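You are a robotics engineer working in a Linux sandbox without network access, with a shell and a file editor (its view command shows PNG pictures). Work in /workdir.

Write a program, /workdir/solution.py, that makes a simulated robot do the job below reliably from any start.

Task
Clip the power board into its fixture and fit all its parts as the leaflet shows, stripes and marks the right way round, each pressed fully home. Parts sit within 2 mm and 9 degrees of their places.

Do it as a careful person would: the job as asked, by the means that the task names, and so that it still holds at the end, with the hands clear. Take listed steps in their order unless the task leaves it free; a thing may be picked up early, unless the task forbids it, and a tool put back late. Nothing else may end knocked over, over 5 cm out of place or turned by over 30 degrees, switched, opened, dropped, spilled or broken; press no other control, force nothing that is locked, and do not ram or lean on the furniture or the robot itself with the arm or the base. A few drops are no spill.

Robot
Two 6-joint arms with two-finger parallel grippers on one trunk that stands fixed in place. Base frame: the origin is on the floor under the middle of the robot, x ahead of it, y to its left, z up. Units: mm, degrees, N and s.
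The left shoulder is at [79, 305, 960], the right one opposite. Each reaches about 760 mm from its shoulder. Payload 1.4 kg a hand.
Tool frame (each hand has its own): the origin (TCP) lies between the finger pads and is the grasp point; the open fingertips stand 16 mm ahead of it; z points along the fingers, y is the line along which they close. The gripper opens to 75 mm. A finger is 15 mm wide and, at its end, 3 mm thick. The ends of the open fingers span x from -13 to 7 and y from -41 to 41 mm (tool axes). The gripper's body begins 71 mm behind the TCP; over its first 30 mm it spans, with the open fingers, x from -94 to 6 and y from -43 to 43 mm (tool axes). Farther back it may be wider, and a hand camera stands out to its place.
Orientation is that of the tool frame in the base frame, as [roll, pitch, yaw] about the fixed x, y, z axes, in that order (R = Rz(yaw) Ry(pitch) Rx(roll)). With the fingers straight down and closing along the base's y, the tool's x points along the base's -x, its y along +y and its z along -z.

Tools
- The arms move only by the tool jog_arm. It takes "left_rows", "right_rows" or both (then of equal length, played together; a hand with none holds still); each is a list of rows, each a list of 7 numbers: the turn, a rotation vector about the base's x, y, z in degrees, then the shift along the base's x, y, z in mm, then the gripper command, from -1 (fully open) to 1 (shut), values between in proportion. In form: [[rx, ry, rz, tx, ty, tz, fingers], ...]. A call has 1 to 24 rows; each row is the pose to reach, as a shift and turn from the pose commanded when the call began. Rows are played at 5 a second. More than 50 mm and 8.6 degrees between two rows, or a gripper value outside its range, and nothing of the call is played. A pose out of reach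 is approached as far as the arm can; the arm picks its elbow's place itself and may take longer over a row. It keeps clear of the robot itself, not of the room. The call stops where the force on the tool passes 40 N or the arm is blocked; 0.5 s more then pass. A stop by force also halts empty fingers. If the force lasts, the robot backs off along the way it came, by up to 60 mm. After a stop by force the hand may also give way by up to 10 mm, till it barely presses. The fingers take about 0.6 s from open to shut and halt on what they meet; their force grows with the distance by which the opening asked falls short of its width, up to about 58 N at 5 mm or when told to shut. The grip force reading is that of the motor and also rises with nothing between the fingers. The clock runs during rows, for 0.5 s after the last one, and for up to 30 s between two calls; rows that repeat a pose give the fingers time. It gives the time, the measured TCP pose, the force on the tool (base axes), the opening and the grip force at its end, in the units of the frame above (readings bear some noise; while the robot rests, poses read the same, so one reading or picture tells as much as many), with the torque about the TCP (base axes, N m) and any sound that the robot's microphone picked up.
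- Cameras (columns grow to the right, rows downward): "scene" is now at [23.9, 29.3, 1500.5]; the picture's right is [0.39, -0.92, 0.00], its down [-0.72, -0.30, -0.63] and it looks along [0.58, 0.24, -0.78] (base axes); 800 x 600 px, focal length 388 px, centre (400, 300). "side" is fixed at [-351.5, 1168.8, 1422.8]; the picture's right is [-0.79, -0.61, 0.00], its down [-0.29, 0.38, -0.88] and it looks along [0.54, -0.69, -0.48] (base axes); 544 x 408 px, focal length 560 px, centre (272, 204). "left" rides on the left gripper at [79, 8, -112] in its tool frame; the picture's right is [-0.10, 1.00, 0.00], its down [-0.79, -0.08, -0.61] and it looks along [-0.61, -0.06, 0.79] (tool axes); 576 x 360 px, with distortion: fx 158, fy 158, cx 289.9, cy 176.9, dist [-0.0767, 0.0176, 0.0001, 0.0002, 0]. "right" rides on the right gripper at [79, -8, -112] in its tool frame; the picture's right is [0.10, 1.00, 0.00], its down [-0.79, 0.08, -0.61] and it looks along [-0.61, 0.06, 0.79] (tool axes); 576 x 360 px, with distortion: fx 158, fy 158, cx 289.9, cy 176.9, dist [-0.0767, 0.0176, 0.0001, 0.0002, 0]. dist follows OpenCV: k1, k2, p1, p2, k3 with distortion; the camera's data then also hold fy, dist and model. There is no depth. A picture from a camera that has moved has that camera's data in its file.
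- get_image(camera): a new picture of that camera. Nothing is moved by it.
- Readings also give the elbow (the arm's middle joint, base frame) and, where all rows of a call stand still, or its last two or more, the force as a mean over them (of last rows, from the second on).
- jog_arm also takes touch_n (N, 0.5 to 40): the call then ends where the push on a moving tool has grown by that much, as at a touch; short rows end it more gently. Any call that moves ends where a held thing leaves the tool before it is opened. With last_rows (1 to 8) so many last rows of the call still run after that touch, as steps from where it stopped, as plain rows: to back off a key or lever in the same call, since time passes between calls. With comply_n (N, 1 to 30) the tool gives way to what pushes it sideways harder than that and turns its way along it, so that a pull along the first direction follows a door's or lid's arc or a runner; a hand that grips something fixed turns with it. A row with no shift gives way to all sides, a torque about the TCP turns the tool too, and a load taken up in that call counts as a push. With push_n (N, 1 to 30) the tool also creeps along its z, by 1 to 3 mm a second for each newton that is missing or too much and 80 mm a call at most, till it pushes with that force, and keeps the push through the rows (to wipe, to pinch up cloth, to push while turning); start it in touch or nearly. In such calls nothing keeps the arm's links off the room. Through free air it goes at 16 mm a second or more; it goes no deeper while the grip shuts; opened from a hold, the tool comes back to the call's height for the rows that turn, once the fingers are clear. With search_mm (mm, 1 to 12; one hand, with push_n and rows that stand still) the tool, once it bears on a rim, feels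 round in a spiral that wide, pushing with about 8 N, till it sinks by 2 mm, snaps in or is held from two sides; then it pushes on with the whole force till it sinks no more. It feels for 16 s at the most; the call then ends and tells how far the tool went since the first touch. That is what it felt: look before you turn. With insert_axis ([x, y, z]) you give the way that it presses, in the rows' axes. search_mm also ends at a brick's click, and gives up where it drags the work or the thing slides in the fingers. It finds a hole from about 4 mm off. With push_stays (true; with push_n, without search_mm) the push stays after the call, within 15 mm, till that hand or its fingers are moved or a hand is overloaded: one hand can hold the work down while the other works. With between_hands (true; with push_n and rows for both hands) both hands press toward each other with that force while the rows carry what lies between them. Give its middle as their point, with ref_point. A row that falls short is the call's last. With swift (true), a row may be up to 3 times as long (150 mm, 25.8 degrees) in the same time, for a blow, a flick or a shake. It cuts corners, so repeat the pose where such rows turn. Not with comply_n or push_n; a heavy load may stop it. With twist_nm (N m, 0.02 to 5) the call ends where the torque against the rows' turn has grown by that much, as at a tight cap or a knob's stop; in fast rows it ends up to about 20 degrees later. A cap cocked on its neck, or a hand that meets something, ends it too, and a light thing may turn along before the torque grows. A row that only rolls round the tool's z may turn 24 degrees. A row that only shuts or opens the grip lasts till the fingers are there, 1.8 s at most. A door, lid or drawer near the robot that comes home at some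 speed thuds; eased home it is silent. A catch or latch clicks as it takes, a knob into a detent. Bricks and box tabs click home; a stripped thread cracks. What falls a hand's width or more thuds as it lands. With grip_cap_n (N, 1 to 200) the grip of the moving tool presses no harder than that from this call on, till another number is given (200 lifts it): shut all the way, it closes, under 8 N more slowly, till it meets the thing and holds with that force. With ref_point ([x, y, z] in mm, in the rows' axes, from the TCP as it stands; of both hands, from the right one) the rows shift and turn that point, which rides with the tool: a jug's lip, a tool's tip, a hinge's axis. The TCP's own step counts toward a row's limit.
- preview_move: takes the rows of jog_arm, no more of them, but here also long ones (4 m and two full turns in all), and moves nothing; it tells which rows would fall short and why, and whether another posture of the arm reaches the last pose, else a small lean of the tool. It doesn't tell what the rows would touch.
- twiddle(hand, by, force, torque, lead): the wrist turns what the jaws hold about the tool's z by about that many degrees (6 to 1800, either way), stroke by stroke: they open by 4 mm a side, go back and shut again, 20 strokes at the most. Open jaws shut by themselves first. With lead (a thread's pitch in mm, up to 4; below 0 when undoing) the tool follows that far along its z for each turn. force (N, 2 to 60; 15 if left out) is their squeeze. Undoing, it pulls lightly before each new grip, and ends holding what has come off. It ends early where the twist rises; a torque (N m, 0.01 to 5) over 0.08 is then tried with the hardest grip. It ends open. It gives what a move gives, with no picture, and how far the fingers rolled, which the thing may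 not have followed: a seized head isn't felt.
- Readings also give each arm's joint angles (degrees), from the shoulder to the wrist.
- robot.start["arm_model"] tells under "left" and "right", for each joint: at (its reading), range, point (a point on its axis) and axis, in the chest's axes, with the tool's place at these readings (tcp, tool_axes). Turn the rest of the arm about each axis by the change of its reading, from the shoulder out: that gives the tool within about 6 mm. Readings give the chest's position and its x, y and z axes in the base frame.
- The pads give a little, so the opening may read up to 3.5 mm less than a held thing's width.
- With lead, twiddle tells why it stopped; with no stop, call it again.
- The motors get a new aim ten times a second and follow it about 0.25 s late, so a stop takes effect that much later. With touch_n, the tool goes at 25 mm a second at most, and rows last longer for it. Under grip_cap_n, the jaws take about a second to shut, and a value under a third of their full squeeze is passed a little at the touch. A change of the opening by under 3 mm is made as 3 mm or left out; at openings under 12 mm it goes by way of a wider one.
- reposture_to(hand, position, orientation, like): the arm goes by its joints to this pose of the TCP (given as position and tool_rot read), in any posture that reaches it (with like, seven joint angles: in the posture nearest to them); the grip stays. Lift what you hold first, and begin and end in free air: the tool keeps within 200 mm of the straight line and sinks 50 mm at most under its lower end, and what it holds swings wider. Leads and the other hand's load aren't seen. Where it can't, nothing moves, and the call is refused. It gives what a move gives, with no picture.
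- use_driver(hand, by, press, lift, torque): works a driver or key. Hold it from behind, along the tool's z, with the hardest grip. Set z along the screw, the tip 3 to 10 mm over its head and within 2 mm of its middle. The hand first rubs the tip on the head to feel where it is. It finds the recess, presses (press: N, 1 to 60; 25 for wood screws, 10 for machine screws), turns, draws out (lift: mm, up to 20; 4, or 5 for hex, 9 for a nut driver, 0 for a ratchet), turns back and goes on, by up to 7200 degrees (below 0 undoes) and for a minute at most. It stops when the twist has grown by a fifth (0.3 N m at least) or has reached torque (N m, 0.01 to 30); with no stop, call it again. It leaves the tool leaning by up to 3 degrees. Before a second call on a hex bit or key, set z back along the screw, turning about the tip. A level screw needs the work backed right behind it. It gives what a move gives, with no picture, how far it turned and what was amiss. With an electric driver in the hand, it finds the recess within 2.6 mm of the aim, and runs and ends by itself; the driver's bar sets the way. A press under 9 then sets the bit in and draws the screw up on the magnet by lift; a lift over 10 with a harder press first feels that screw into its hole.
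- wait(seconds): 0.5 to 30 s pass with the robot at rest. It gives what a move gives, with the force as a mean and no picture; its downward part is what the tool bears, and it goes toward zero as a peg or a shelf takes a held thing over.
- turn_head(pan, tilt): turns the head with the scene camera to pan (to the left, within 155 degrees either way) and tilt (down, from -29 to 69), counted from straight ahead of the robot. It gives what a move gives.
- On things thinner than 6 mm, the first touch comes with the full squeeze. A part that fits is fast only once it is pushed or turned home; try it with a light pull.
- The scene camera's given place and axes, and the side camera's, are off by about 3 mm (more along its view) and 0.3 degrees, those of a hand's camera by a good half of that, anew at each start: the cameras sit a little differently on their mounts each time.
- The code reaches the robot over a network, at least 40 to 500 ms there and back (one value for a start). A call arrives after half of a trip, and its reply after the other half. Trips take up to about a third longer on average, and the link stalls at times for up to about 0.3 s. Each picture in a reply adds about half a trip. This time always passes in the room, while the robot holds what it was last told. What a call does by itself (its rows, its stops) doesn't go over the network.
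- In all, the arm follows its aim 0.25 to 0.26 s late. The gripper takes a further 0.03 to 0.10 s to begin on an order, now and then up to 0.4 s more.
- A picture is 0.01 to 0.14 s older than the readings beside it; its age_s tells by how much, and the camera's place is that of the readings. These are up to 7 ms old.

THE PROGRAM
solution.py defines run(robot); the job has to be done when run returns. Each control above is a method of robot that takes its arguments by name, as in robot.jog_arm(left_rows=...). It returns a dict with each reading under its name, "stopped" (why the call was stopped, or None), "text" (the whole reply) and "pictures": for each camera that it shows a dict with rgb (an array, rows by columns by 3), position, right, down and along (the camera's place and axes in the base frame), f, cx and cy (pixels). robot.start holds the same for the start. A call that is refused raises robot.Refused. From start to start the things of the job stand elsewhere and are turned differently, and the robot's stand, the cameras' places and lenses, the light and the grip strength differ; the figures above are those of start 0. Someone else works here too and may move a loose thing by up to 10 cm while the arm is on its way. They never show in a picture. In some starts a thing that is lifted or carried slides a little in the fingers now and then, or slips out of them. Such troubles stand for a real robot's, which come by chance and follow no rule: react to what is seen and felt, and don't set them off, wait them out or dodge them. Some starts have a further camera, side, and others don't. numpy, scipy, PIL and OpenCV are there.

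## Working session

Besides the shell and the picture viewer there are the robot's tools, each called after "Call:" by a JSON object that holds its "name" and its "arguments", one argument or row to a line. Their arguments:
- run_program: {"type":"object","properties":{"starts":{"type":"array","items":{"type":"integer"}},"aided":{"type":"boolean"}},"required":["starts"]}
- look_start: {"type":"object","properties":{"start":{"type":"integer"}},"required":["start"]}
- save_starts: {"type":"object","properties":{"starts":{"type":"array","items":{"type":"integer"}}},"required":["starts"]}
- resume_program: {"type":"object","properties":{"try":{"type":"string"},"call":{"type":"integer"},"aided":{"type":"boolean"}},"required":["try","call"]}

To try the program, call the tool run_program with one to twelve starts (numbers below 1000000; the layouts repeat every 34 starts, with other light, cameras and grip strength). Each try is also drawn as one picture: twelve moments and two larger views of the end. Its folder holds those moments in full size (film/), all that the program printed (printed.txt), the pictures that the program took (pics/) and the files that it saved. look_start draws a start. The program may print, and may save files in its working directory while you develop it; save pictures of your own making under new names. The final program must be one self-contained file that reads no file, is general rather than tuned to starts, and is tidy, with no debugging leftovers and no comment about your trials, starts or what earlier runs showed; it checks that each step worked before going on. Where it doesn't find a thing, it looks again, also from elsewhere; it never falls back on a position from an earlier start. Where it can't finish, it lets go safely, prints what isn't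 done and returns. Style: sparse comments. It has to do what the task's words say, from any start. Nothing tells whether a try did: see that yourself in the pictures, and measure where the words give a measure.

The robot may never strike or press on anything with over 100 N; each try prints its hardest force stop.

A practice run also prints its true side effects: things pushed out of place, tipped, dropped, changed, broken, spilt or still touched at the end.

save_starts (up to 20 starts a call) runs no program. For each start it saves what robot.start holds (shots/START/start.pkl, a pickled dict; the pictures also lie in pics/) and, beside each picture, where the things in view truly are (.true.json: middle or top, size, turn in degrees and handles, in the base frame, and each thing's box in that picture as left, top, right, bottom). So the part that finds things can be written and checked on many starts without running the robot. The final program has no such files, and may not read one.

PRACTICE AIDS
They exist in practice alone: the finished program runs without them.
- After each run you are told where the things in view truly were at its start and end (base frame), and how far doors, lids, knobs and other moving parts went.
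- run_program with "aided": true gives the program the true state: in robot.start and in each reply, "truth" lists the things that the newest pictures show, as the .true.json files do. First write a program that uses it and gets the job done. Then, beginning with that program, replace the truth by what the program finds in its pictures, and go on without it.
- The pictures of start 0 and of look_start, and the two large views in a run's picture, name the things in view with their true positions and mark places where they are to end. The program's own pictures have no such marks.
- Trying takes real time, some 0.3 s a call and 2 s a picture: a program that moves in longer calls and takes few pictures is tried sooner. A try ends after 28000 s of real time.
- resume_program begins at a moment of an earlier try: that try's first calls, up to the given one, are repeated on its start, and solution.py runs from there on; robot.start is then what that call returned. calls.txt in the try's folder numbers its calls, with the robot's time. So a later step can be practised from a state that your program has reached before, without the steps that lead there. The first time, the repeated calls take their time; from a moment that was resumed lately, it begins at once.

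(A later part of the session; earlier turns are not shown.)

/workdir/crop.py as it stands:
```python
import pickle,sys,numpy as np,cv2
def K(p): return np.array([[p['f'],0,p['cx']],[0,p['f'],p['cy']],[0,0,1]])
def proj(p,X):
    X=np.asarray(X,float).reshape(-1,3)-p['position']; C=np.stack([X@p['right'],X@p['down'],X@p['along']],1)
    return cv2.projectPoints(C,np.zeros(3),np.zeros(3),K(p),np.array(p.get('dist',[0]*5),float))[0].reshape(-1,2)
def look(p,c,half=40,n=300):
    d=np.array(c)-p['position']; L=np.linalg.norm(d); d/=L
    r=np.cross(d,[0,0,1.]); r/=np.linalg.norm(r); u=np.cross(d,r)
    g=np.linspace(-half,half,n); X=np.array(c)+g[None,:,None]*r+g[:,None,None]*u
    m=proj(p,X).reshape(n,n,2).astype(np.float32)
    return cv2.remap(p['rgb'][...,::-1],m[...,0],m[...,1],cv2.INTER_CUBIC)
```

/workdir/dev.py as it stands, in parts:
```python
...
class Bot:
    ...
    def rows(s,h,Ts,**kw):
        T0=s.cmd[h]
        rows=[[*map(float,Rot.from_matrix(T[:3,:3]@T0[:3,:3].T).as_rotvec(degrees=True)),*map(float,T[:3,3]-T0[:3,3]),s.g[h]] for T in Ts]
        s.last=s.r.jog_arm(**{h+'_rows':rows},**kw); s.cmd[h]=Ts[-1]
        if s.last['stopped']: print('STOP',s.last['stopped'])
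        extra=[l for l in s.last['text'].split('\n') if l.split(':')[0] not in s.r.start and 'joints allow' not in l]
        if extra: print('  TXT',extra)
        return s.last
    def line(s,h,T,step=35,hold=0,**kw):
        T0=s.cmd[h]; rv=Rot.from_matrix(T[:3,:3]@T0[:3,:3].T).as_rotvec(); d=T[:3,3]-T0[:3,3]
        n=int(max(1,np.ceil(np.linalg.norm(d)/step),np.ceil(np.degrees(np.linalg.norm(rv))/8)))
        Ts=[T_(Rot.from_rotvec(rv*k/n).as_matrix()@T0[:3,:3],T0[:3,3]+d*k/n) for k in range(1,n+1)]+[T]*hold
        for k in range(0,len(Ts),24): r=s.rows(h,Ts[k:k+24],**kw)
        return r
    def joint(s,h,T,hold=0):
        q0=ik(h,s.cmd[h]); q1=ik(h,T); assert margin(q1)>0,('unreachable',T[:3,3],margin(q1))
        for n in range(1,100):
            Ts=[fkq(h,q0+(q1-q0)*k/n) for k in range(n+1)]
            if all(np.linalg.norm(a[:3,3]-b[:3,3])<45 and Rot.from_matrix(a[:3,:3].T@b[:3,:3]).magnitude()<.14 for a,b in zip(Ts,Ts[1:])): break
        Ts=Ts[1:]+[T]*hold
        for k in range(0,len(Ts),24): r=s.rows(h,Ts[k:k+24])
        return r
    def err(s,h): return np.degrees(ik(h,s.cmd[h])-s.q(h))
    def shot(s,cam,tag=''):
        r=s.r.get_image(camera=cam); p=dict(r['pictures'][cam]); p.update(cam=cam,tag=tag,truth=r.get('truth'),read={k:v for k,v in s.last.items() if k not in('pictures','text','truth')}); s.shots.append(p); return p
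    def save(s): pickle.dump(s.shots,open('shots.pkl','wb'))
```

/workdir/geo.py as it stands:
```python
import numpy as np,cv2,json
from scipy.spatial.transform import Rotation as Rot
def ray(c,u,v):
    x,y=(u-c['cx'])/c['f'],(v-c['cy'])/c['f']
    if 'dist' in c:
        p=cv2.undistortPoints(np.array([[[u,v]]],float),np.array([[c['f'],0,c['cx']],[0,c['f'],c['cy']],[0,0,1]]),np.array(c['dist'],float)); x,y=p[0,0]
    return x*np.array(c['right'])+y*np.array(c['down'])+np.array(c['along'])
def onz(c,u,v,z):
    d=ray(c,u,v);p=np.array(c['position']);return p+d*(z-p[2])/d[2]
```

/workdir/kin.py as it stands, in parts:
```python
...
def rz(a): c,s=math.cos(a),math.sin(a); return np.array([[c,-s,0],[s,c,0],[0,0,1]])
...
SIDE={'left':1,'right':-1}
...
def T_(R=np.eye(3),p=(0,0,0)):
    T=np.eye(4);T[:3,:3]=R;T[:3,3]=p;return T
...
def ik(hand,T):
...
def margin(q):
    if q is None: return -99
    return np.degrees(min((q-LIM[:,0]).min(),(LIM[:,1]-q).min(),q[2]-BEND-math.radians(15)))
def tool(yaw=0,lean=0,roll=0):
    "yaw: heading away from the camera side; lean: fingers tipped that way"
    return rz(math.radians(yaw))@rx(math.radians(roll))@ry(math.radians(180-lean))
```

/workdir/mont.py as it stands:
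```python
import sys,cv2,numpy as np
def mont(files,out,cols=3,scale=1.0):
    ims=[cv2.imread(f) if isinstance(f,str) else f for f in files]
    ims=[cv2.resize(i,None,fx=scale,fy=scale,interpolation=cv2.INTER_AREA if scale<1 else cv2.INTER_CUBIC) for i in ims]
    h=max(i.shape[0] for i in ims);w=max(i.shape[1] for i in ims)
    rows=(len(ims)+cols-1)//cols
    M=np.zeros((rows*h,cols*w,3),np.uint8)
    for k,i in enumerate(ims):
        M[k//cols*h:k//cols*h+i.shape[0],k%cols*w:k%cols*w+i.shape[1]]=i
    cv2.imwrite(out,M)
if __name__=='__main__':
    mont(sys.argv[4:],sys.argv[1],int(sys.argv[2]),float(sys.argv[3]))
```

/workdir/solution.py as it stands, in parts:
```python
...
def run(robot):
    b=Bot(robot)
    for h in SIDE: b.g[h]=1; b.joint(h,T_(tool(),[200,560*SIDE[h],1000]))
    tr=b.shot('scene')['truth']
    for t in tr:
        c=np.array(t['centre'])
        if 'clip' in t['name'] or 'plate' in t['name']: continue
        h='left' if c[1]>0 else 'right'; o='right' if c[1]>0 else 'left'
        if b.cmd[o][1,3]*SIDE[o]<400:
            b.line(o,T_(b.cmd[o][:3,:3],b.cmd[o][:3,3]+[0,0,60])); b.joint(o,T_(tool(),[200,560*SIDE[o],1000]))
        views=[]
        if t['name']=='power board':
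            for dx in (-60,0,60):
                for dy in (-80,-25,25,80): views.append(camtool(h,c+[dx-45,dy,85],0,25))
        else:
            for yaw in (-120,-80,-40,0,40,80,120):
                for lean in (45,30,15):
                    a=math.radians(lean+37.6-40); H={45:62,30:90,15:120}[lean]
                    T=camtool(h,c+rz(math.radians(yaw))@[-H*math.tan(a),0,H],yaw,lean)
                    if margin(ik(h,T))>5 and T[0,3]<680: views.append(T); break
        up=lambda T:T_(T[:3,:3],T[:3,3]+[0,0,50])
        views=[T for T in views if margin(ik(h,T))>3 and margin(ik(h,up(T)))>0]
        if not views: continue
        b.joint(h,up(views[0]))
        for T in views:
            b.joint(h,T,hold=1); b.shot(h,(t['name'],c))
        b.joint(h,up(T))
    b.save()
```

View /workdir/v/m.png

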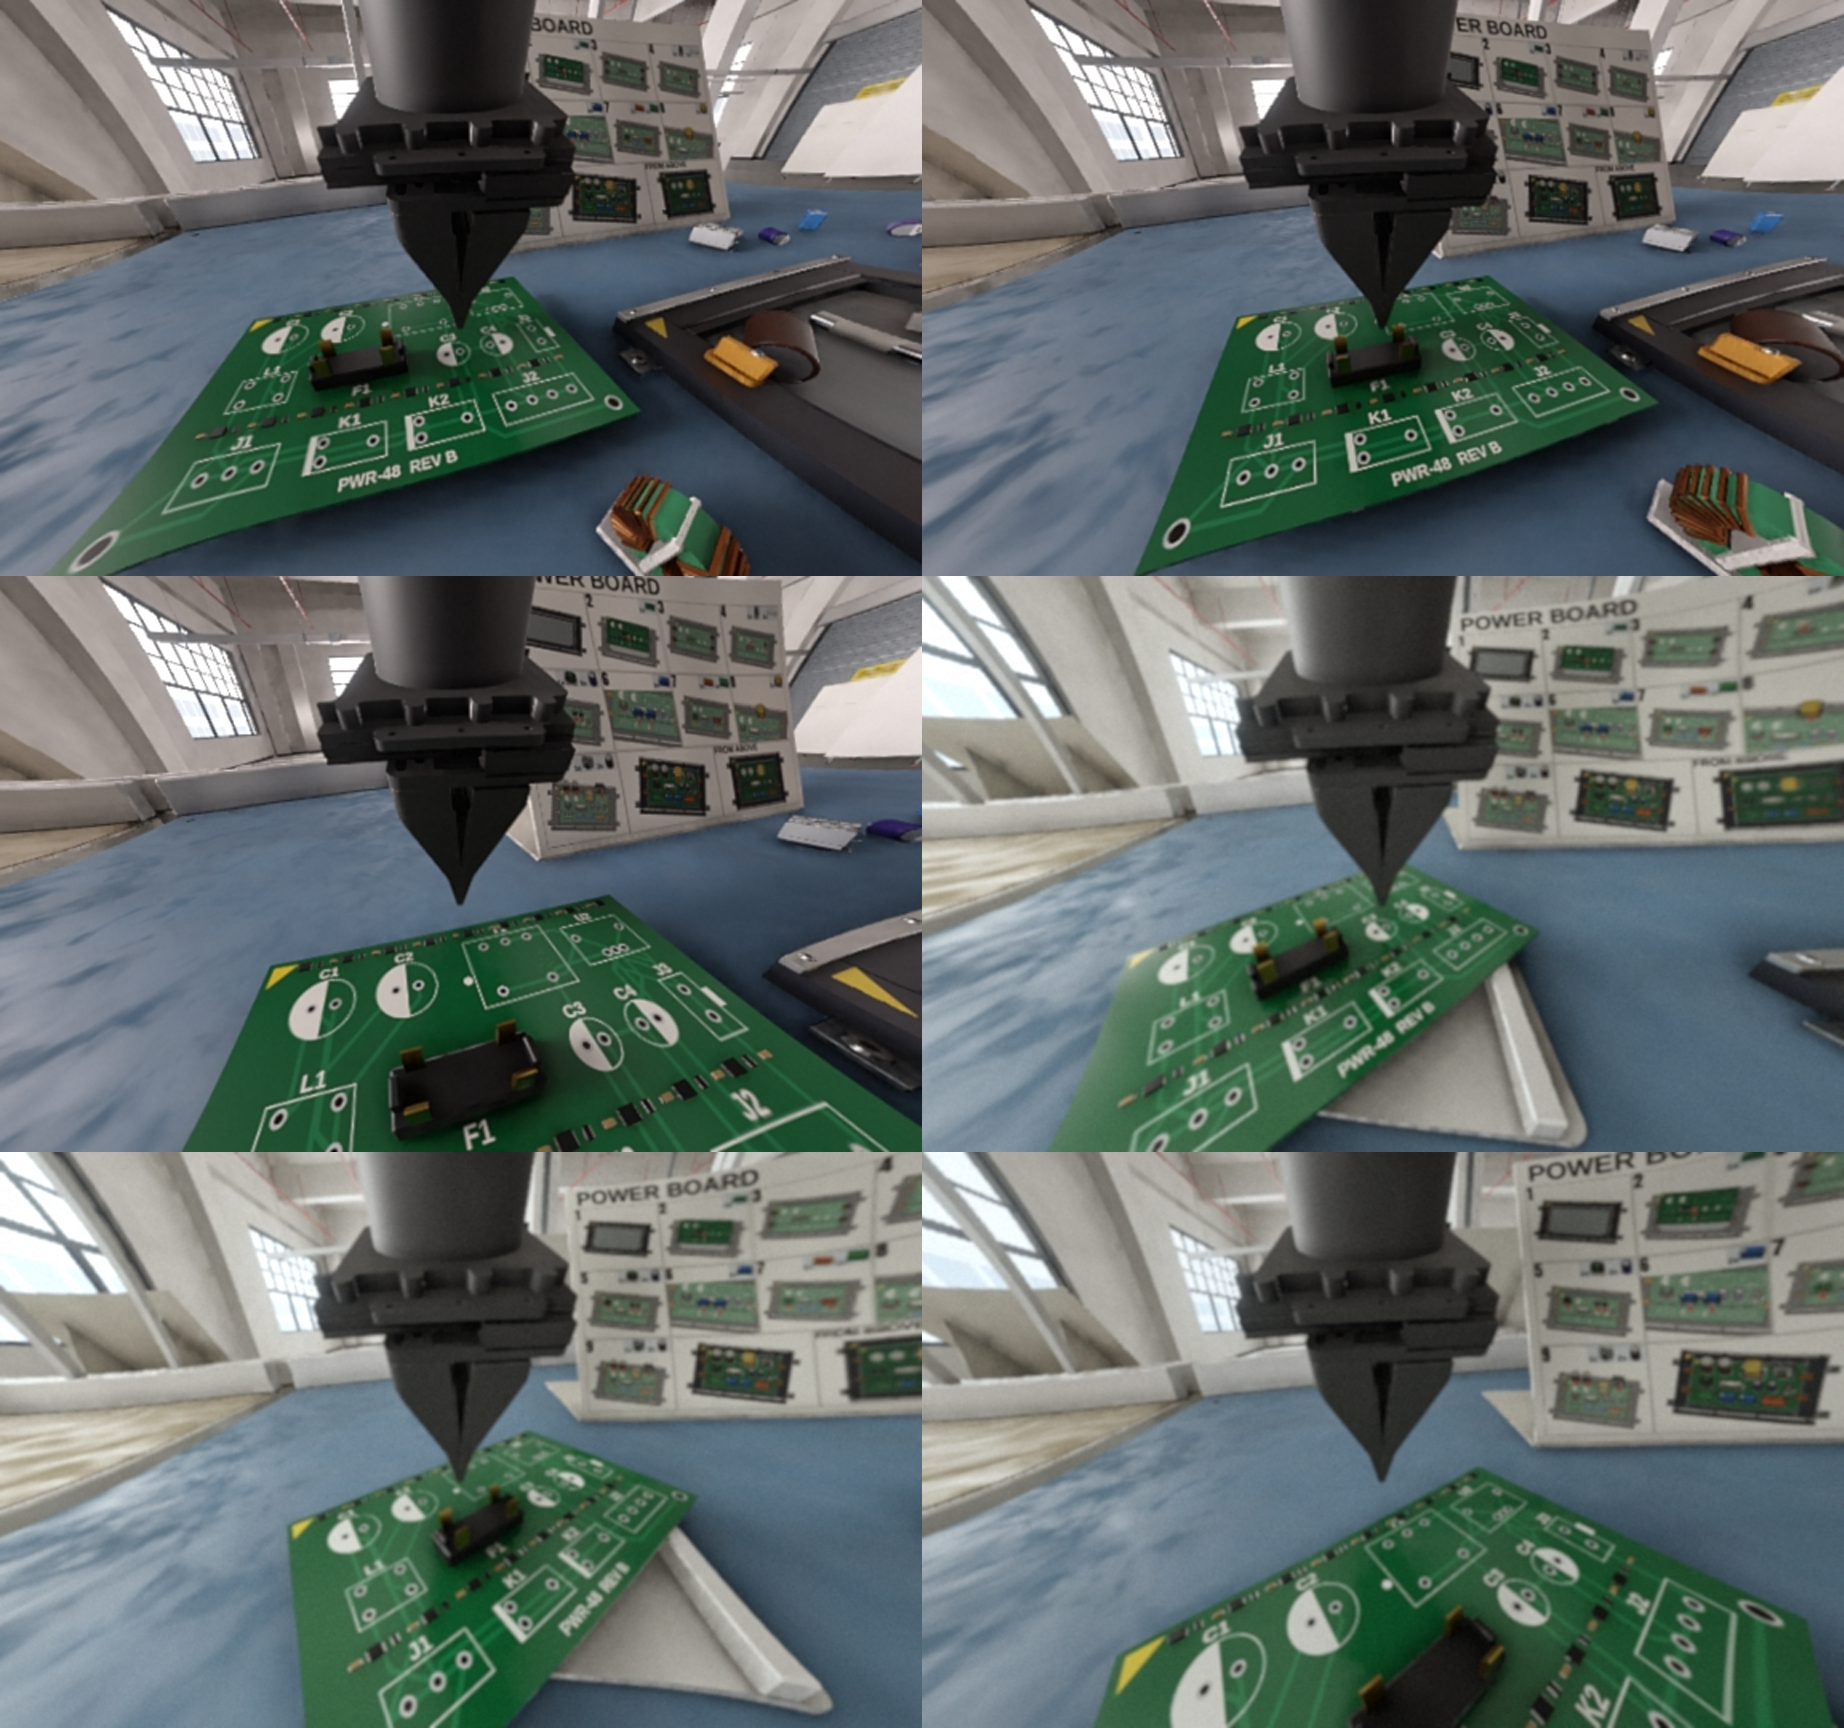

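```bash
cd /workdir; cat > ortho.py <<'E'
from crop import *
from kin import *
def camT(p): return T_(np.stack([p['right'],p['down'],p['along']],1),p['position'])
def orthon(R):
    u,_,v=np.linalg.svd(R); return u@v
def pj(p,C):
    z=np.maximum(C[...,2],1e-3); x=C[...,0]/z;y=C[...,1]/z; r2=x*x+y*y
    k=p.get('dist',[0]*5); d=1+k[0]*r2+k[1]*r2*r2
    u=x*d+2*k[2]*x*y+k[3]*(r2+2*x*x); v=y*d+k[2]*(r2+2*y*y)+2*k[3]*x*y
    return np.stack([u*p['f']+p['cx'],v*p['f']+p['cy']],-1)
def grid(w,h,res,z=0):
    x,y=np.meshgrid(np.arange(-w/2+res/2,w/2,res),-np.arange(-h/2+res/2,h/2,res)); return np.stack([x,y,x*0+z],-1)
def warp(p,Tco,G,img=None):
    C=G@Tco[:3,:3].T+Tco[:3,3]; m=pj(p,C).astype(np.float32)
    ok=(C[...,2]>5)&(m[...,0]>1)&(m[...,0]<p['rgb'].shape[1]-2)&(m[...,1]>1)&(m[...,1]<p['rgb'].shape[0]-2)
    return cv2.remap(p['rgb'] if img is None else img,m[...,0],m[...,1],cv2.INTER_CUBIC),ok,m
def twist(v): return T_(Rot.from_rotvec(v[3:]).as_matrix(),v[:3])
def norm(g,ok,s):
    w=ok.astype(np.float32); b=lambda a:cv2.GaussianBlur(a,(0,0),s); W=b(w)+1e-6
    g=g-b(g*w)/W; return g*w
def align(p,Tco,G,tex,tok,res,sig=(3,1.5,.8,.4)):
    gray=p['rgb'][...,0].astype(np.float32)
    for s in sig:
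        st=max(1,int(s/res/1.5)); 
        f=lambda a,ok:cv2.GaussianBlur(norm(a,ok,(4+s)/res),(0,0),s/res)
        t=f(tex,tok); gy,gx=np.gradient(t); gx=gx/res; gy=-gy/res
        for it in range(8):
            w,ok,m=warp(p,Tco,G,gray); ok&=tok&(m[...,1]<p['cy']-22); w=f(w,ok)
            ok=cv2.erode(ok.astype(np.uint8),np.ones((3,3)),iterations=int(2*s/res)+1)>0
            k=np.zeros_like(ok);k[::st,::st]=1;k&=ok
            X=G[k]; c=np.linalg.inv(Tco)[:3,3]; d=X-c
            g=np.stack([gx[k],gy[k],-(gx[k]*d[:,0]+gy[k]*d[:,1])/d[:,2]],1)
            J=np.c_[g,np.cross(X,g)]; a=(w[k]*t[k]).sum()/(t[k]**2).sum(); a=np.sqrt((w[k]**2).sum()/(t[k]**2).sum())
            r=w[k]/a-t[k]; wt=1/(1+(r/(2*np.std(r)))**2)/(d**2).sum(1)
            v=-np.linalg.solve((J*wt[:,None]).T@J,(J*wt[:,None]).T@r); Tco=Tco@twist(v)
    return Tco,np.corrcoef(w[k],t[k])[0,1]
E
cat > t1.py <<'E'
from ortho import *
from scipy.optimize import least_squares
S=[p for p in pickle.load(open('runs/006_start22/shots.pkl','rb')) if p['tag'] and p['tag'][0]=='power board']
B=T_(rz(math.radians(-81)),[479,396,758])
un=lambda u,v:np.array([575-((u+.5)/1.6-.5),359-((v+.5)/1.6-.5)])
p=S[2]; T0=np.linalg.inv(camT(p))@B
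obs=np.array([un(1232-922,316),un(1492-922,275),un(1658-922,403),un(1176-922,533)]);X=np.array([[-100,65,0],[100,65,0],[100,-65,0],[-93,-58,0.]])
f=lambda v:(lambda T:pj(p,X@T[:3,:3].T+T[:3,3])-obs)(T0@twist(v)).ravel()
r=least_squares(f,np.zeros(6));print(r.x,r.fun); B=B@twist(r.x)
res=.2;G=grid(210,140,res)
Ts=[np.linalg.inv(camT(p))@B for p in S]
w,ok,m=warp(S[2],Ts[2],G); tex=w[...,0].astype(np.float32); inb=(abs(G[...,0])<98)&(abs(G[...,1])<63)&~((abs(G[...,0]+22)<32)&(abs(G[...,1]-6)<26))
tok=inb&ok
for it in range(3):
    acc=0;W=0
    for k,p in enumerate(S):
        if k in(8,11) : continue
        Ts[k],c=align(p,Ts[k],G,tex,tok,res,(3,1.5,.8) if it==0 else (.8,.4)); print(k,round(c,2),end='; ')
        w,ok,m=warp(p,Ts[k],G); ok&=m[...,1]<p['cy']-22
        sc=np.linalg.norm(np.gradient(m,axis=0),axis=-1)*np.linalg.norm(np.gradient(m,axis=1),axis=-1)
        wt=(ok*cv2.GaussianBlur(cv2.erode(ok.astype(np.float32),np.ones((25,25))),(0,0),6)*sc**3*(c>.5))[...,None]; acc=acc+w*wt;W=W+wt
    mos=acc/(W+1e-20); tex=mos[...,0].astype(np.float32); tok=inb&(W[...,0]>0)
pickle.dump((Ts,mos),open('v/board22.pkl','wb'))
im=cv2.resize(mos[...,::-1].clip(0,255).astype(np.uint8),None,fx=1.6,fy=1.6,interpolation=cv2.INTER_CUBIC)
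for x in range(-100,101,10):
    u=int((x+105)*8); cv2.line(im,(u,0),(u,12),(0,255,255)); cv2.putText(im,str(x),(u-12,26),0,.45,(0,255,255))
for y in range(-60,61,10):
    v=int((70-y)*8); cv2.line(im,(0,v),(12,v),(0,255,255)); cv2.putText(im,str(y),(12,v+4),0,.45,(0,255,255))
cv2.imwrite('v/a.png',im)
E
time python3 t1.py
```

```text
[-5.59508074e+00  2.84920747e+00  3.78084619e+00  7.98184255e-02
 -2.18299875e-03  1.85894003e-03] [-2.55562061  0.99661656  2.37455211  0.53354621 -0.1760228  -0.1942897
  0.36516669 -0.5266265 ]
0 0.95; 1 0.98; 2 1.0; 3 0.98; 4 0.56; 5 0.93; 6 0.94; 7 0.94; 9 0.77; 10 0.82; 
numpy/linalg/_linalg.py:2828: RuntimeWarning: overflow encountered in multiply
  s = (x.conj() * x).real
/workdir/t1.py:21: RuntimeWarning: overflow encountered in power
  wt=(ok*cv2.GaussianBlur(cv2.erode(ok.astype(np.float32),np.ones((25,25))),(0,0),6)*sc**3*(c>.5))[...,None]; acc=acc+w*wt;W=W+wt
/workdir/t1.py:21: RuntimeWarning: invalid value encountered in multiply
  wt=(ok*cv2.GaussianBlur(cv2.erode(ok.astype(np.float32),np.ones((25,25))),(0,0),6)*sc**3*(c>.5))[...,None]; acc=acc+w*wt;W=W+wt
numpy/linalg/_linalg.py:2829: RuntimeWarning: overflow encountered in reduce
  return sqrt(add.reduce(s, axis=axis, keepdims=keepdims))
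/workdir/ortho.py:33: RuntimeWarning: invalid value encountered in scalar divide
  J=np.c_[g,np.cross(X,g)]; a=(w[k]*t[k]).sum()/(t[k]**2).sum(); a=np.sqrt((w[k]**2).sum()/(t[k]**2).sum())
numpy/_core/_methods.py:222: RuntimeWarning: Degrees of freedom <= 0 for slice
  ret = _var(a, axis=axis, dtype=dtype, out=out, ddof=ddof,
numpy/_core/_methods.py:180: RuntimeWarning: invalid value encountered in divide
  arrmean = um.true_divide(arrmean, div, out=arrmean,
numpy/_core/_methods.py:214: RuntimeWarning: invalid value encountered in divide
  ret = ret.dtype.type(ret / rcount)
Traceback (most recent call last):
  File "/workdir/t1.py", line 18, in <module>
    Ts[k],c=align(p,Ts[k],G,tex,tok,res,(3,1.5,.8) if it==0 else (.8,.4)); print(k,round(c,2),end='; ')
            ~~~~~^^^^^^^^^^^^^^^^^^^^^^^^^^^^^^^^^^^^^^^^^^^^^^^^^^^^^^^^
  File "/workdir/ortho.py", line 35, in align
    v=-np.linalg.solve((J*wt[:,None]).T@J,(J*wt[:,None]).T@r); Tco=Tco@twist(v)
       ~~~~~~~~~~~~~~~^^^^^^^^^^^^^^^^^^^^^^^^^^^^^^^^^^^^^^^
numpy.linalg.LinAlgError: Singular matrix

real	0m32.804s
user	0m34.165s
sys	0m2.317s
```

View /workdir/v/a.png

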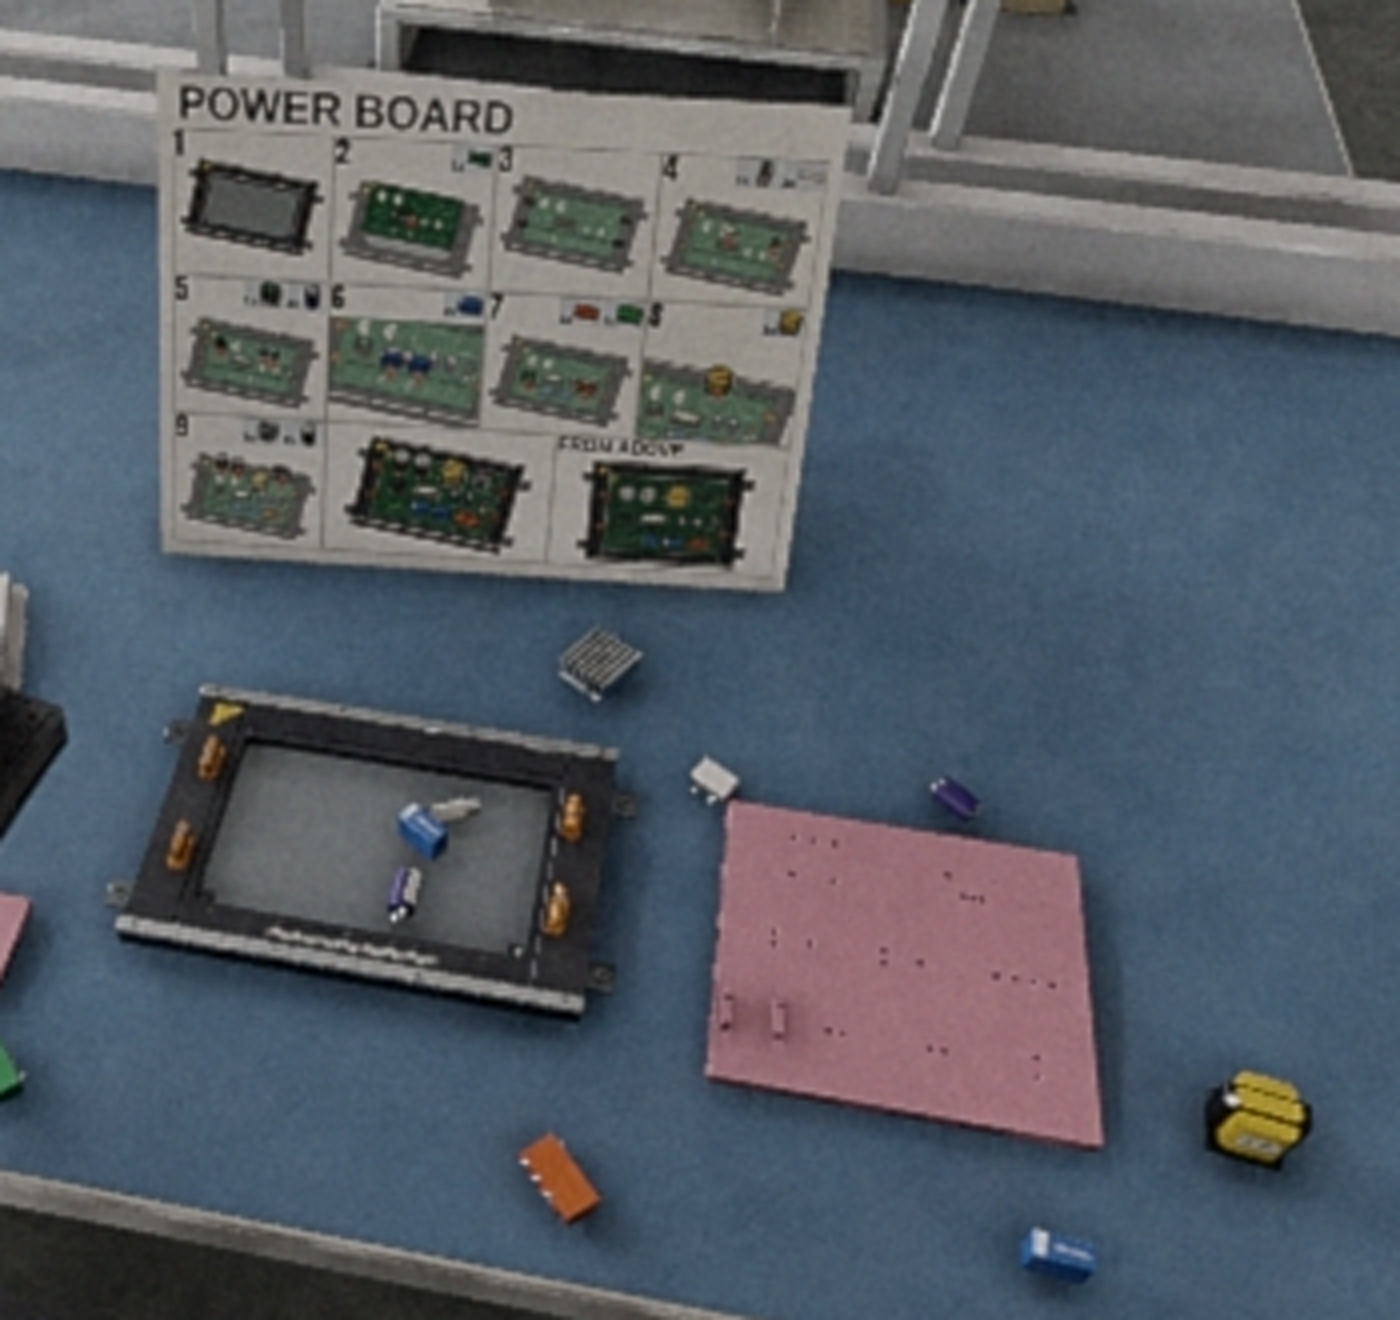

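```bash
cd /workdir; sed -i 's/m=pj(p,C).astype(np.float32)/m=pj(p,C).clip(-50,2000).astype(np.float32)/' ortho.py; sed -i 's/\*sc\*\*3/*np.minimum(sc,1)**2/; s/res=.2;/res=.25;/; s/fx=1.6,fy=1.6/fx=2,fy=2/; s/if k in(8,11)/if k in(4,8,11)/' t1.py; rm v/a.png; time python3 t1.py 2>&1 | tail -5
```

```text
[-5.59508074e+00  2.84920747e+00  3.78084619e+00  7.98184255e-02
 -2.18299875e-03  1.85894003e-03] [-2.55562061  0.99661656  2.37455211  0.53354621 -0.1760228  -0.1942897
  0.36516669 -0.5266265 ]
0 0.95; 1 0.98; 2 1.0; 3 0.98; 5 0.93; 6 0.94; 7 0.94; 9 0.77; 10 0.82; 0 0.93; 1 0.94; 2 0.94; 3 0.91; 5 0.96; 6 0.96; 7 0.95; 9 0.99; 10 0.98; 0 0.93; 1 0.94; 2 0.94; 3 0.91; 5 0.96; 6 0.97; 7 0.95; 9 0.99; 10 0.98; 
real	0m38.217s
user	0m45.412s
sys	0m4.220s
```

View /workdir/v/a.png

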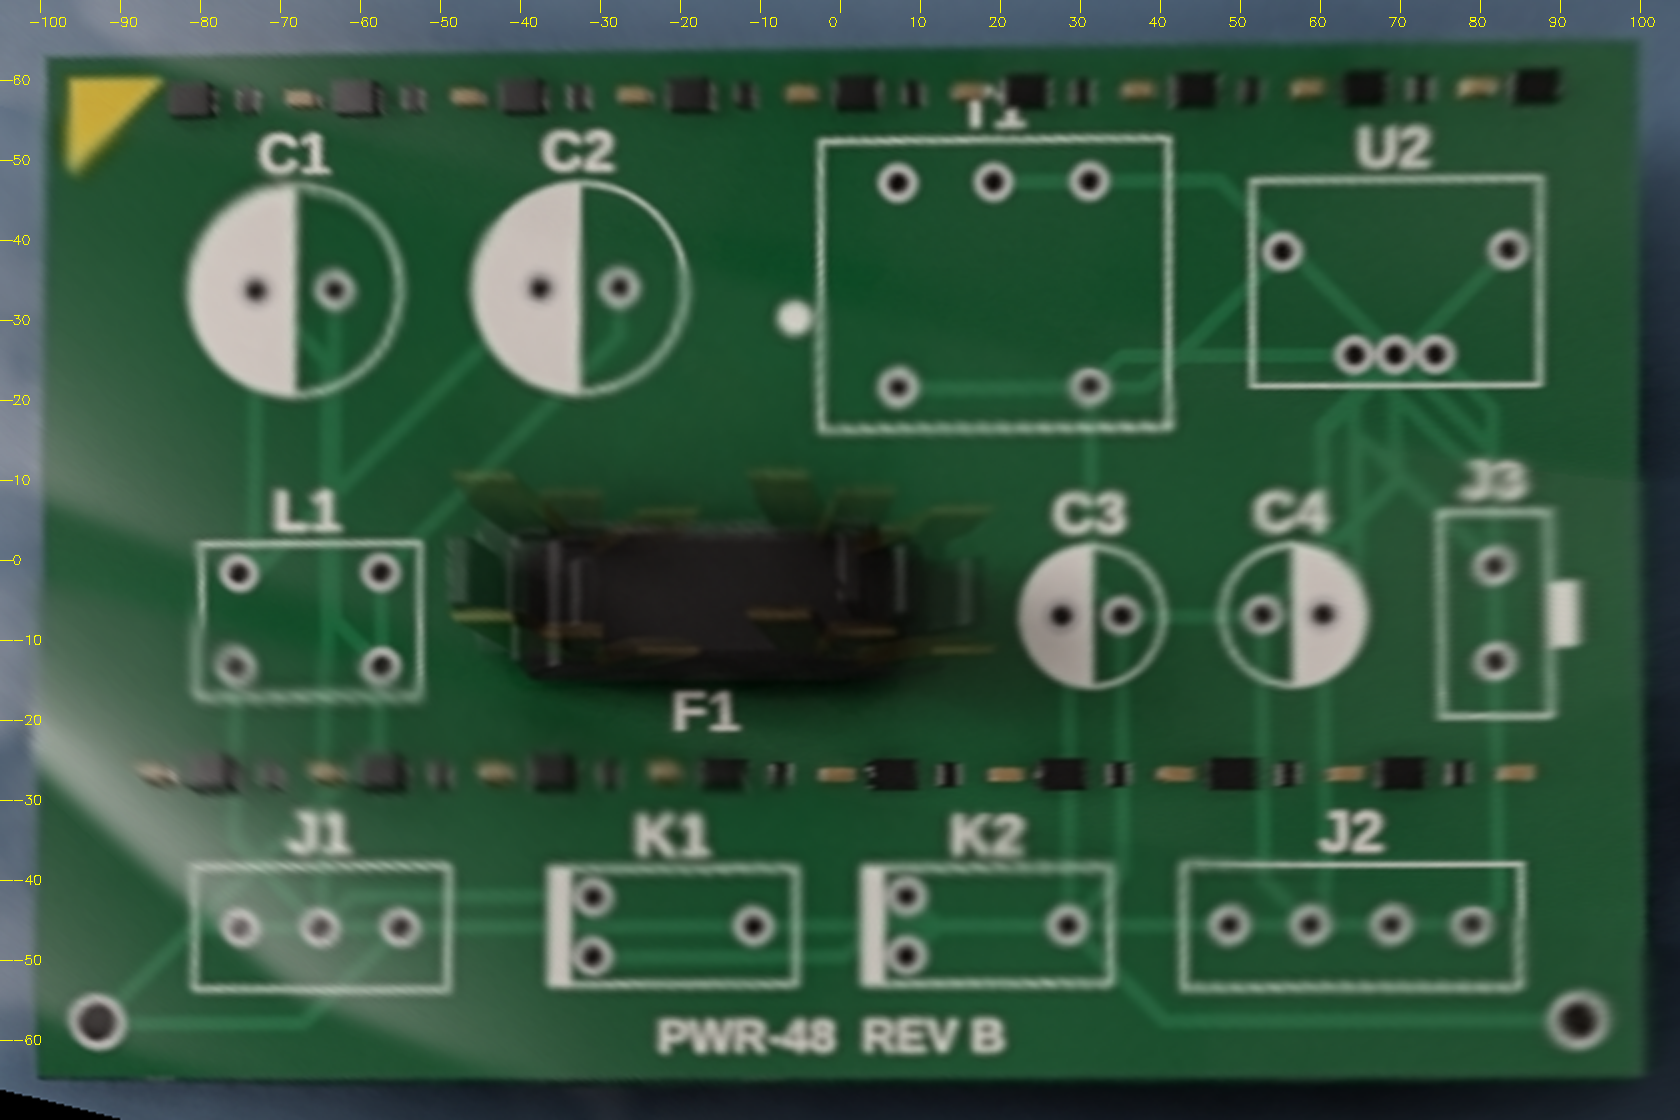

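```bash
cd /workdir; cat > t2.py <<'E'
from ortho import *
from scipy.optimize import least_squares
np.set_printoptions(precision=2,suppress=True,linewidth=200)
S=[p for p in pickle.load(open('runs/006_start22/shots.pkl','rb')) if p['tag'] and p['tag'][0]=='power board']
Ts,mos=pickle.load(open('v/board22.pkl','rb'))
H=dict(C1=[(256,290),(334,290)],C2=[(540,288),(620,287)],T1=[(898,183),(993,182),(1089,181),(898,387),(1090,386)],U2=[(1282,251),(1508,249),(1355,355),(1395,355),(1435,354)],L1=[(239,573),(381,572),(236,666),(381,666)],C3=[(1061,615),(1122,615)],C4=[(1262,614),(1323,614)],J3=[(1494,565),(1495,661)],J1=[(240,928),(320,928),(400,927)],K1=[(593,897),(593,957),(753,926)],K2=[(907,896),(907,956),(1068,925)],J2=[(1229,925),(1310,925),(1392,925),(1473,924)],M=[(97,1021),(1578,1020)],dot=[(795,318)],tri=[(68,79),(163,77),(68,176)],T1o=[(821,141),(1170,429)],U2o=[(1252,180),(1541,384)],L1o=[(200,544),(420,697)],J3o=[(1439,513),(1554,716)],latch=[(1555,581),(1581,647)],J1o=[(194,867),(449,990)],K1o=[(547,868),(797,985),(571,868)],J2o=[(1184,864),(1521,988)],C1o=[(187,290),(405,290)],C3o=[(1018,615),(1168,615)],smd=[(191,99),(1538,87),(210,773),(1403,773)])
Hm=cv2.getPerspectiveTransform(np.float32([(47,57),(1639,41),(1645,1076),(38,1079)]),np.float32([(-100,65),(100,65),(100,-65),(-100,-65)]))
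for k,v in H.items(): print(k,cv2.perspectiveTransform(np.float32([v]),Hm)[0].round(2).tolist().__repr__().replace('0000','')[:0],cv2.perspectiveTransform(np.float64([v]),Hm)[0].round(2).tolist())
E
python3 t2.py
```

```text
C1  [[-73.25, 34.93], [-63.38, 34.85]]
C2  [[-37.4, 34.89], [-27.33, 34.93]]
T1  [[7.56, 47.86], [19.46, 47.88], [31.46, 47.9], [7.58, 21.96], [31.57, 21.9]]
U2  [[55.53, 38.8], [83.62, 38.82], [64.57, 25.57], [69.54, 25.54], [74.5, 25.62]]
L1  [[-75.15, -1.09], [-57.24, -1.07], [-75.44, -12.89], [-57.18, -12.98]]
C3  [[27.94, -7.0], [35.53, -7.04]]
C4  [[52.93, -7.01], [60.5, -7.05]]
J3  [[81.7, -1.01], [81.77, -13.07]]
J1  [[-74.71, -46.02], [-64.65, -46.05], [-54.6, -45.96]]
K1  [[-30.43, -42.26], [-30.4, -49.81], [-10.43, -45.97]]
K2  [[8.77, -42.26], [8.77, -49.79], [28.79, -45.97]]
J2  [[48.75, -46.03], [58.78, -46.06], [68.92, -46.09], [78.92, -46.0]]
M  [[-92.63, -57.7], [91.8, -58.01]]
dot  [[-5.33, 30.81]]
tri  [[-97.3, 62.15], [-85.23, 62.29], [-97.2, 49.71]]
T1o  [[-2.11, 53.3], [41.53, 16.39]]
U2o  [[51.81, 47.84], [87.63, 21.74]]
L1o  [[-80.1, 2.63], [-52.25, -16.93]]
J3o  [[74.92, 5.57], [89.03, -20.01]]
latch  [[89.24, -3.07], [92.41, -11.37]]
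J1o  [[-80.56, -38.3], [-48.42, -53.91]]
K1o  [[-36.21, -38.59], [-4.92, -53.39], [-33.2, -38.6]]
J2o  [[43.19, -38.37], [84.8, -54.0]]
C1o  [[-81.98, 35.0], [-54.42, 34.77]]
C3o  [[22.58, -6.97], [41.25, -7.07]]
smd  [[-81.66, 59.43], [87.43, 59.29], [-78.63, -26.42], [70.34, -27.07]]
```

```bash
cd /workdir
python3 - <<'E'
s=open('dev.py').read()
s=s.replace("""        if s.last['stopped']: print('STOP',s.last['stopped'])
""","""        s.ok=True
        if 'now the measured one' in s.last['text'] or 'out of reach' in s.last['text']: s.cmd[h]=s.T(h); s.ok=False
""").replace("and 'joints allow' not in l]","and 'joints allow' not in l and 'stops so far' not in l and 'mean force' not in l]")
s=s.replace("for k in range(0,len(Ts),24): r=s.rows(h,Ts[k:k+24])\n","for k in range(0,len(Ts),24):\n            r=s.rows(h,Ts[k:k+24])\n            if not s.ok: break\n")
s+='''
def camtool(h,cam,yaw,lean,roll=0):
    R=tool(yaw,lean,roll); return T_(R,np.array(cam)-R@[79,8*SIDE[h],-112])
def rowsfor(T0,Ts,g): return [[*map(float,Rot.from_matrix(T[:3,:3]@T0[:3,:3].T).as_rotvec(degrees=True)),*map(float,T[:3,3]-T0[:3,3]),g] for T in Ts]
'''
open('dev.py','w').write(s)
E
python3 - <<'E'
from geo import *
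from mont import mont
c=json.load(open('shots/22/pics/000_scene.json'))
im=cv2.imread('runs/006_start22/pics/003_scene.png'); cv2.imwrite('v/a.png',im)
E
cat > solution.py <<'E'
import sys; sys.path.insert(0,'/workdir')
from dev import *
def run(robot):
    b=Bot(robot)
    for h in SIDE: b.g[h]=1; b.joint(h,T_(tool(),[250,560*SIDE[h],1000]))
    F=T_(rz(math.radians(11.3-90)),[440,106,752])
    h='left'
    b.joint(h,T_(tool(0,25),[450,250,920]))
    for y,xs in ((-115,(-130,-60,20,100)),(-55,(100,20,-60,-130)),(5,(-130,-60,20,80))):
        for x in xs:
            T=camtool(h,(F@[x,y,95,1])[:3],0,25)
            if margin(ik(h,T))>2: b.joint(h,T,hold=1); b.shot(h,'fix')
    for x,y,yaw in ((-150,-30,-80),(-150,30,-80),(-110,-75,-20),(-60,-60,40),(-60,0,-60)):
        T=camtool(h,(F@[x,y,62,1])[:3],yaw,40)
        if margin(ik(h,T))>2: b.joint(h,T,hold=1); b.shot(h,'fix')
    for p in ([570,70,812],[585,110,812],[560,110,850]):
        T=camtool(h,p,-35,45)
        if margin(ik(h,T))>2: b.joint(h,T,hold=1); b.shot(h,'reg')
    for p,yaw in (([690,260,880],0),([690,180,880],0),([690,120,880],-10),([700,200,960],0),([700,300,960],0)):
        T=T_(tool(yaw,50),p)
        if margin(ik(h,T))>2: b.joint(h,T,hold=1); b.shot(h,'leaf')
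    b.joint(h,T_(tool(-90,45),[400,60,900]))
    b.joint('right',T_(tool(90,45),[400,-120,900]))
    for d in (60,40,20,10,0,-10):
        print(d,robot.preview_move(right_rows=rowsfor(b.cmd['right'],[T_(tool(90,45),[400,60-d,900])],1))['text'][:200])
    for g in (1,0,-1):
        b.g[h]=g
        for yaw,lean in ((0,0),(-90,0),(-45,0)):
            b.joint(h,T_(tool(yaw,lean),[400,10,880]),hold=3); b.shot('right',('grip',g,yaw))
    t=b.last['t']
    r=b.last=robot.reposture_to(hand=h,position=b.last['left_position'],orientation=b.last['left_tool_rot']); print(r['t']-t,r['text'][-300:])
    b.save()
E
```

```text
(no output)
```

Call:
{"name": "run_program", "arguments": {
  "starts": [22]
}}

```text
start 22: the program ran to its end; ended at 94 s after 72 calls; force stops 0; side effects: none; picture: runs/007_start22/film.png
truly, at the start (base frame, mm): power board middle [479.0, 396.0, 767.0], turned -81.0 degrees; signal header middle [468.0, 61.0, 748.0], turned 162.0 degrees; small capacitor middle [620.0, -186.0, 748.0], turned 30.0 degrees; small capacitor middle [631.0, -46.0, 748.0], turned 64.0 degrees; board relay middle [656.0, -131.0, 753.0], turned -52.0 degrees; board relay middle [416.0, 30.0, 748.0], turned -50.0 degrees; ring choke middle [393.0, 307.0, 756.0], turned 31.0 degrees; transformer middle [261.0, 94.0, 759.0], turned 120.0 degrees; three-way terminal middle [329.0, 425.0, 747.0], turned 93.0 degrees; four-way terminal middle [355.0, -206.0, 747.0], turned 45.0 degrees; large capacitor middle [328.0, 82.0, 752.0], turned -150.0 degrees; large capacitor middle [462.0, 177.0, 754.0], turned -130.0 degrees; finned regulator middle [627.0, 38.0, 751.0], turned 117.0 degrees; cartridge fuse middle [467.0, 110.0, 746.0], turned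 -179.0 degrees; front left swing clip middle [387.0, 206.0, 759.0], turned to 0.0 degrees (shut 0.0, open 90.0); back left swing clip middle [449.0, 219.0, 759.0], turned to 0.0 degrees (shut 0.0, open 90.0)
truly, at the end (base frame, mm): power board middle [479.0, 396.0, 767.0], turned -81.0 degrees; signal header middle [469.0, 61.0, 748.0], turned 162.0 degrees; small capacitor middle [620.0, -186.0, 748.0], turned 30.0 degrees; small capacitor middle [631.0, -46.0, 748.0], turned 64.0 degrees; board relay middle [656.0, -131.0, 753.0], turned -52.0 degrees; board relay middle [416.0, 30.0, 748.0], turned -50.0 degrees; ring choke middle [393.0, 307.0, 756.0], turned 31.0 degrees; transformer middle [261.0, 94.0, 759.0], turned 120.0 degrees; three-way terminal middle [329.0, 425.0, 747.0], turned 93.0 degrees; four-way terminal middle [355.0, -206.0, 747.0], turned 45.0 degrees; large capacitor middle [328.0, 82.0, 752.0], turned -150.0 degrees; large capacitor middle [463.0, 200.0, 764.0], turned 150.0 degrees; finned regulator middle [627.0, 38.0, 751.0], turned 117.0 degrees; cartridge fuse middle [446.0, 187.0, 746.0], turned 159.0 degrees; front right swing clip middle [431.0, -7.0, 759.0], turned to 0.0 degrees (shut 0.0, open 90.0); back right swing clip middle [493.0, 5.0, 759.0], turned to 0.1 degrees (shut 0.0, open 90.0)
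truly, parts that move: front left swing clip turns from 0 (shut) to 90 (open) degrees: 0 at the start, 0 to 0 on the way, 0 at the end; back left swing clip turns from 0 (shut) to 90 (open) degrees: 0 at the start, 0 to 0 on the way, 0 at the end; back right swing clip turns from 0 (shut) to 90 (open) degrees: 0 at the start, 0 to 0.1 on the way, 0.1 at the end; front right swing clip turns from 0 (shut) to 90 (open) degrees: 0 at the start, 0 to 0 on the way, 0 at the end
60 every row is in reach
40 every row is in reach
20 every row is in reach
10 every row is in reach
0 every row is in reach
-10 every row is in reach
1.4000000000000057 que: [-0.03, -0.02, -0.03]
right_finger_gap: 0.0
right_grasp_force: 43.1
right_joint angles: [15.2, 17.4, 0.0, 107.2, 40.6, 47.5, -68.4]
right_elbow: [156.0, -274.1, 1212.1]
chest position: [0.0, -0.1, 959.9]
chest axes: [[1.0, 0.0, 0.0], [0.0, 1.0, 0.0], [0.0, 0.0, 1.0]]
head pan, tilt: [7.2, 61.0]
```

```bash
cd /workdir
python3 - <<'E'
from crop import *
from mont import mont
S=pickle.load(open('runs/007_start22/shots.pkl','rb'))
print([(k,p['tag']) for k,p in enumerate(S)])
r=lambda k:S[k]['rgb'][::-1,::-1,::-1].copy()
F=[k for k,p in enumerate(S) if p['tag']=='fix'];R=[k for k,p in enumerate(S) if p['tag']=='reg'];G=[k for k,p in enumerate(S) if p['tag'][0]=='grip']
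mont([r(k)[150:] for k in [F[1],F[2],F[6],F[-5],F[-4],F[-3],F[-2],R[0]]],'v/m0.png',2,1.7)
mont([r(k)[20:260,120:460] for k in G],'v/m1.png',3,1.7)
E
```

```text
[(0, 'fix'), (1, 'fix'), (2, 'fix'), (3, 'fix'), (4, 'fix'), (5, 'fix'), (6, 'fix'), (7, 'fix'), (8, 'fix'), (9, 'fix'), (10, 'fix'), (11, 'fix'), (12, 'fix'), (13, 'fix'), (14, 'fix'), (15, 'fix'), (16, 'leaf'), (17, 'leaf'), (18, 'leaf'), (19, 'leaf'), (20, 'leaf'), (21, ('grip', 1, 0)), (22, ('grip', 1, -90)), (23, ('grip', 1, -45)), (24, ('grip', 0, 0)), (25, ('grip', 0, -90)), (26, ('grip', 0, -45)), (27, ('grip', -1, 0)), (28, ('grip', -1, -90)), (29, ('grip', -1, -45))]Traceback (most recent call last):
  File "<stdin>", line 7, in <module>
IndexError: list index out of range
```

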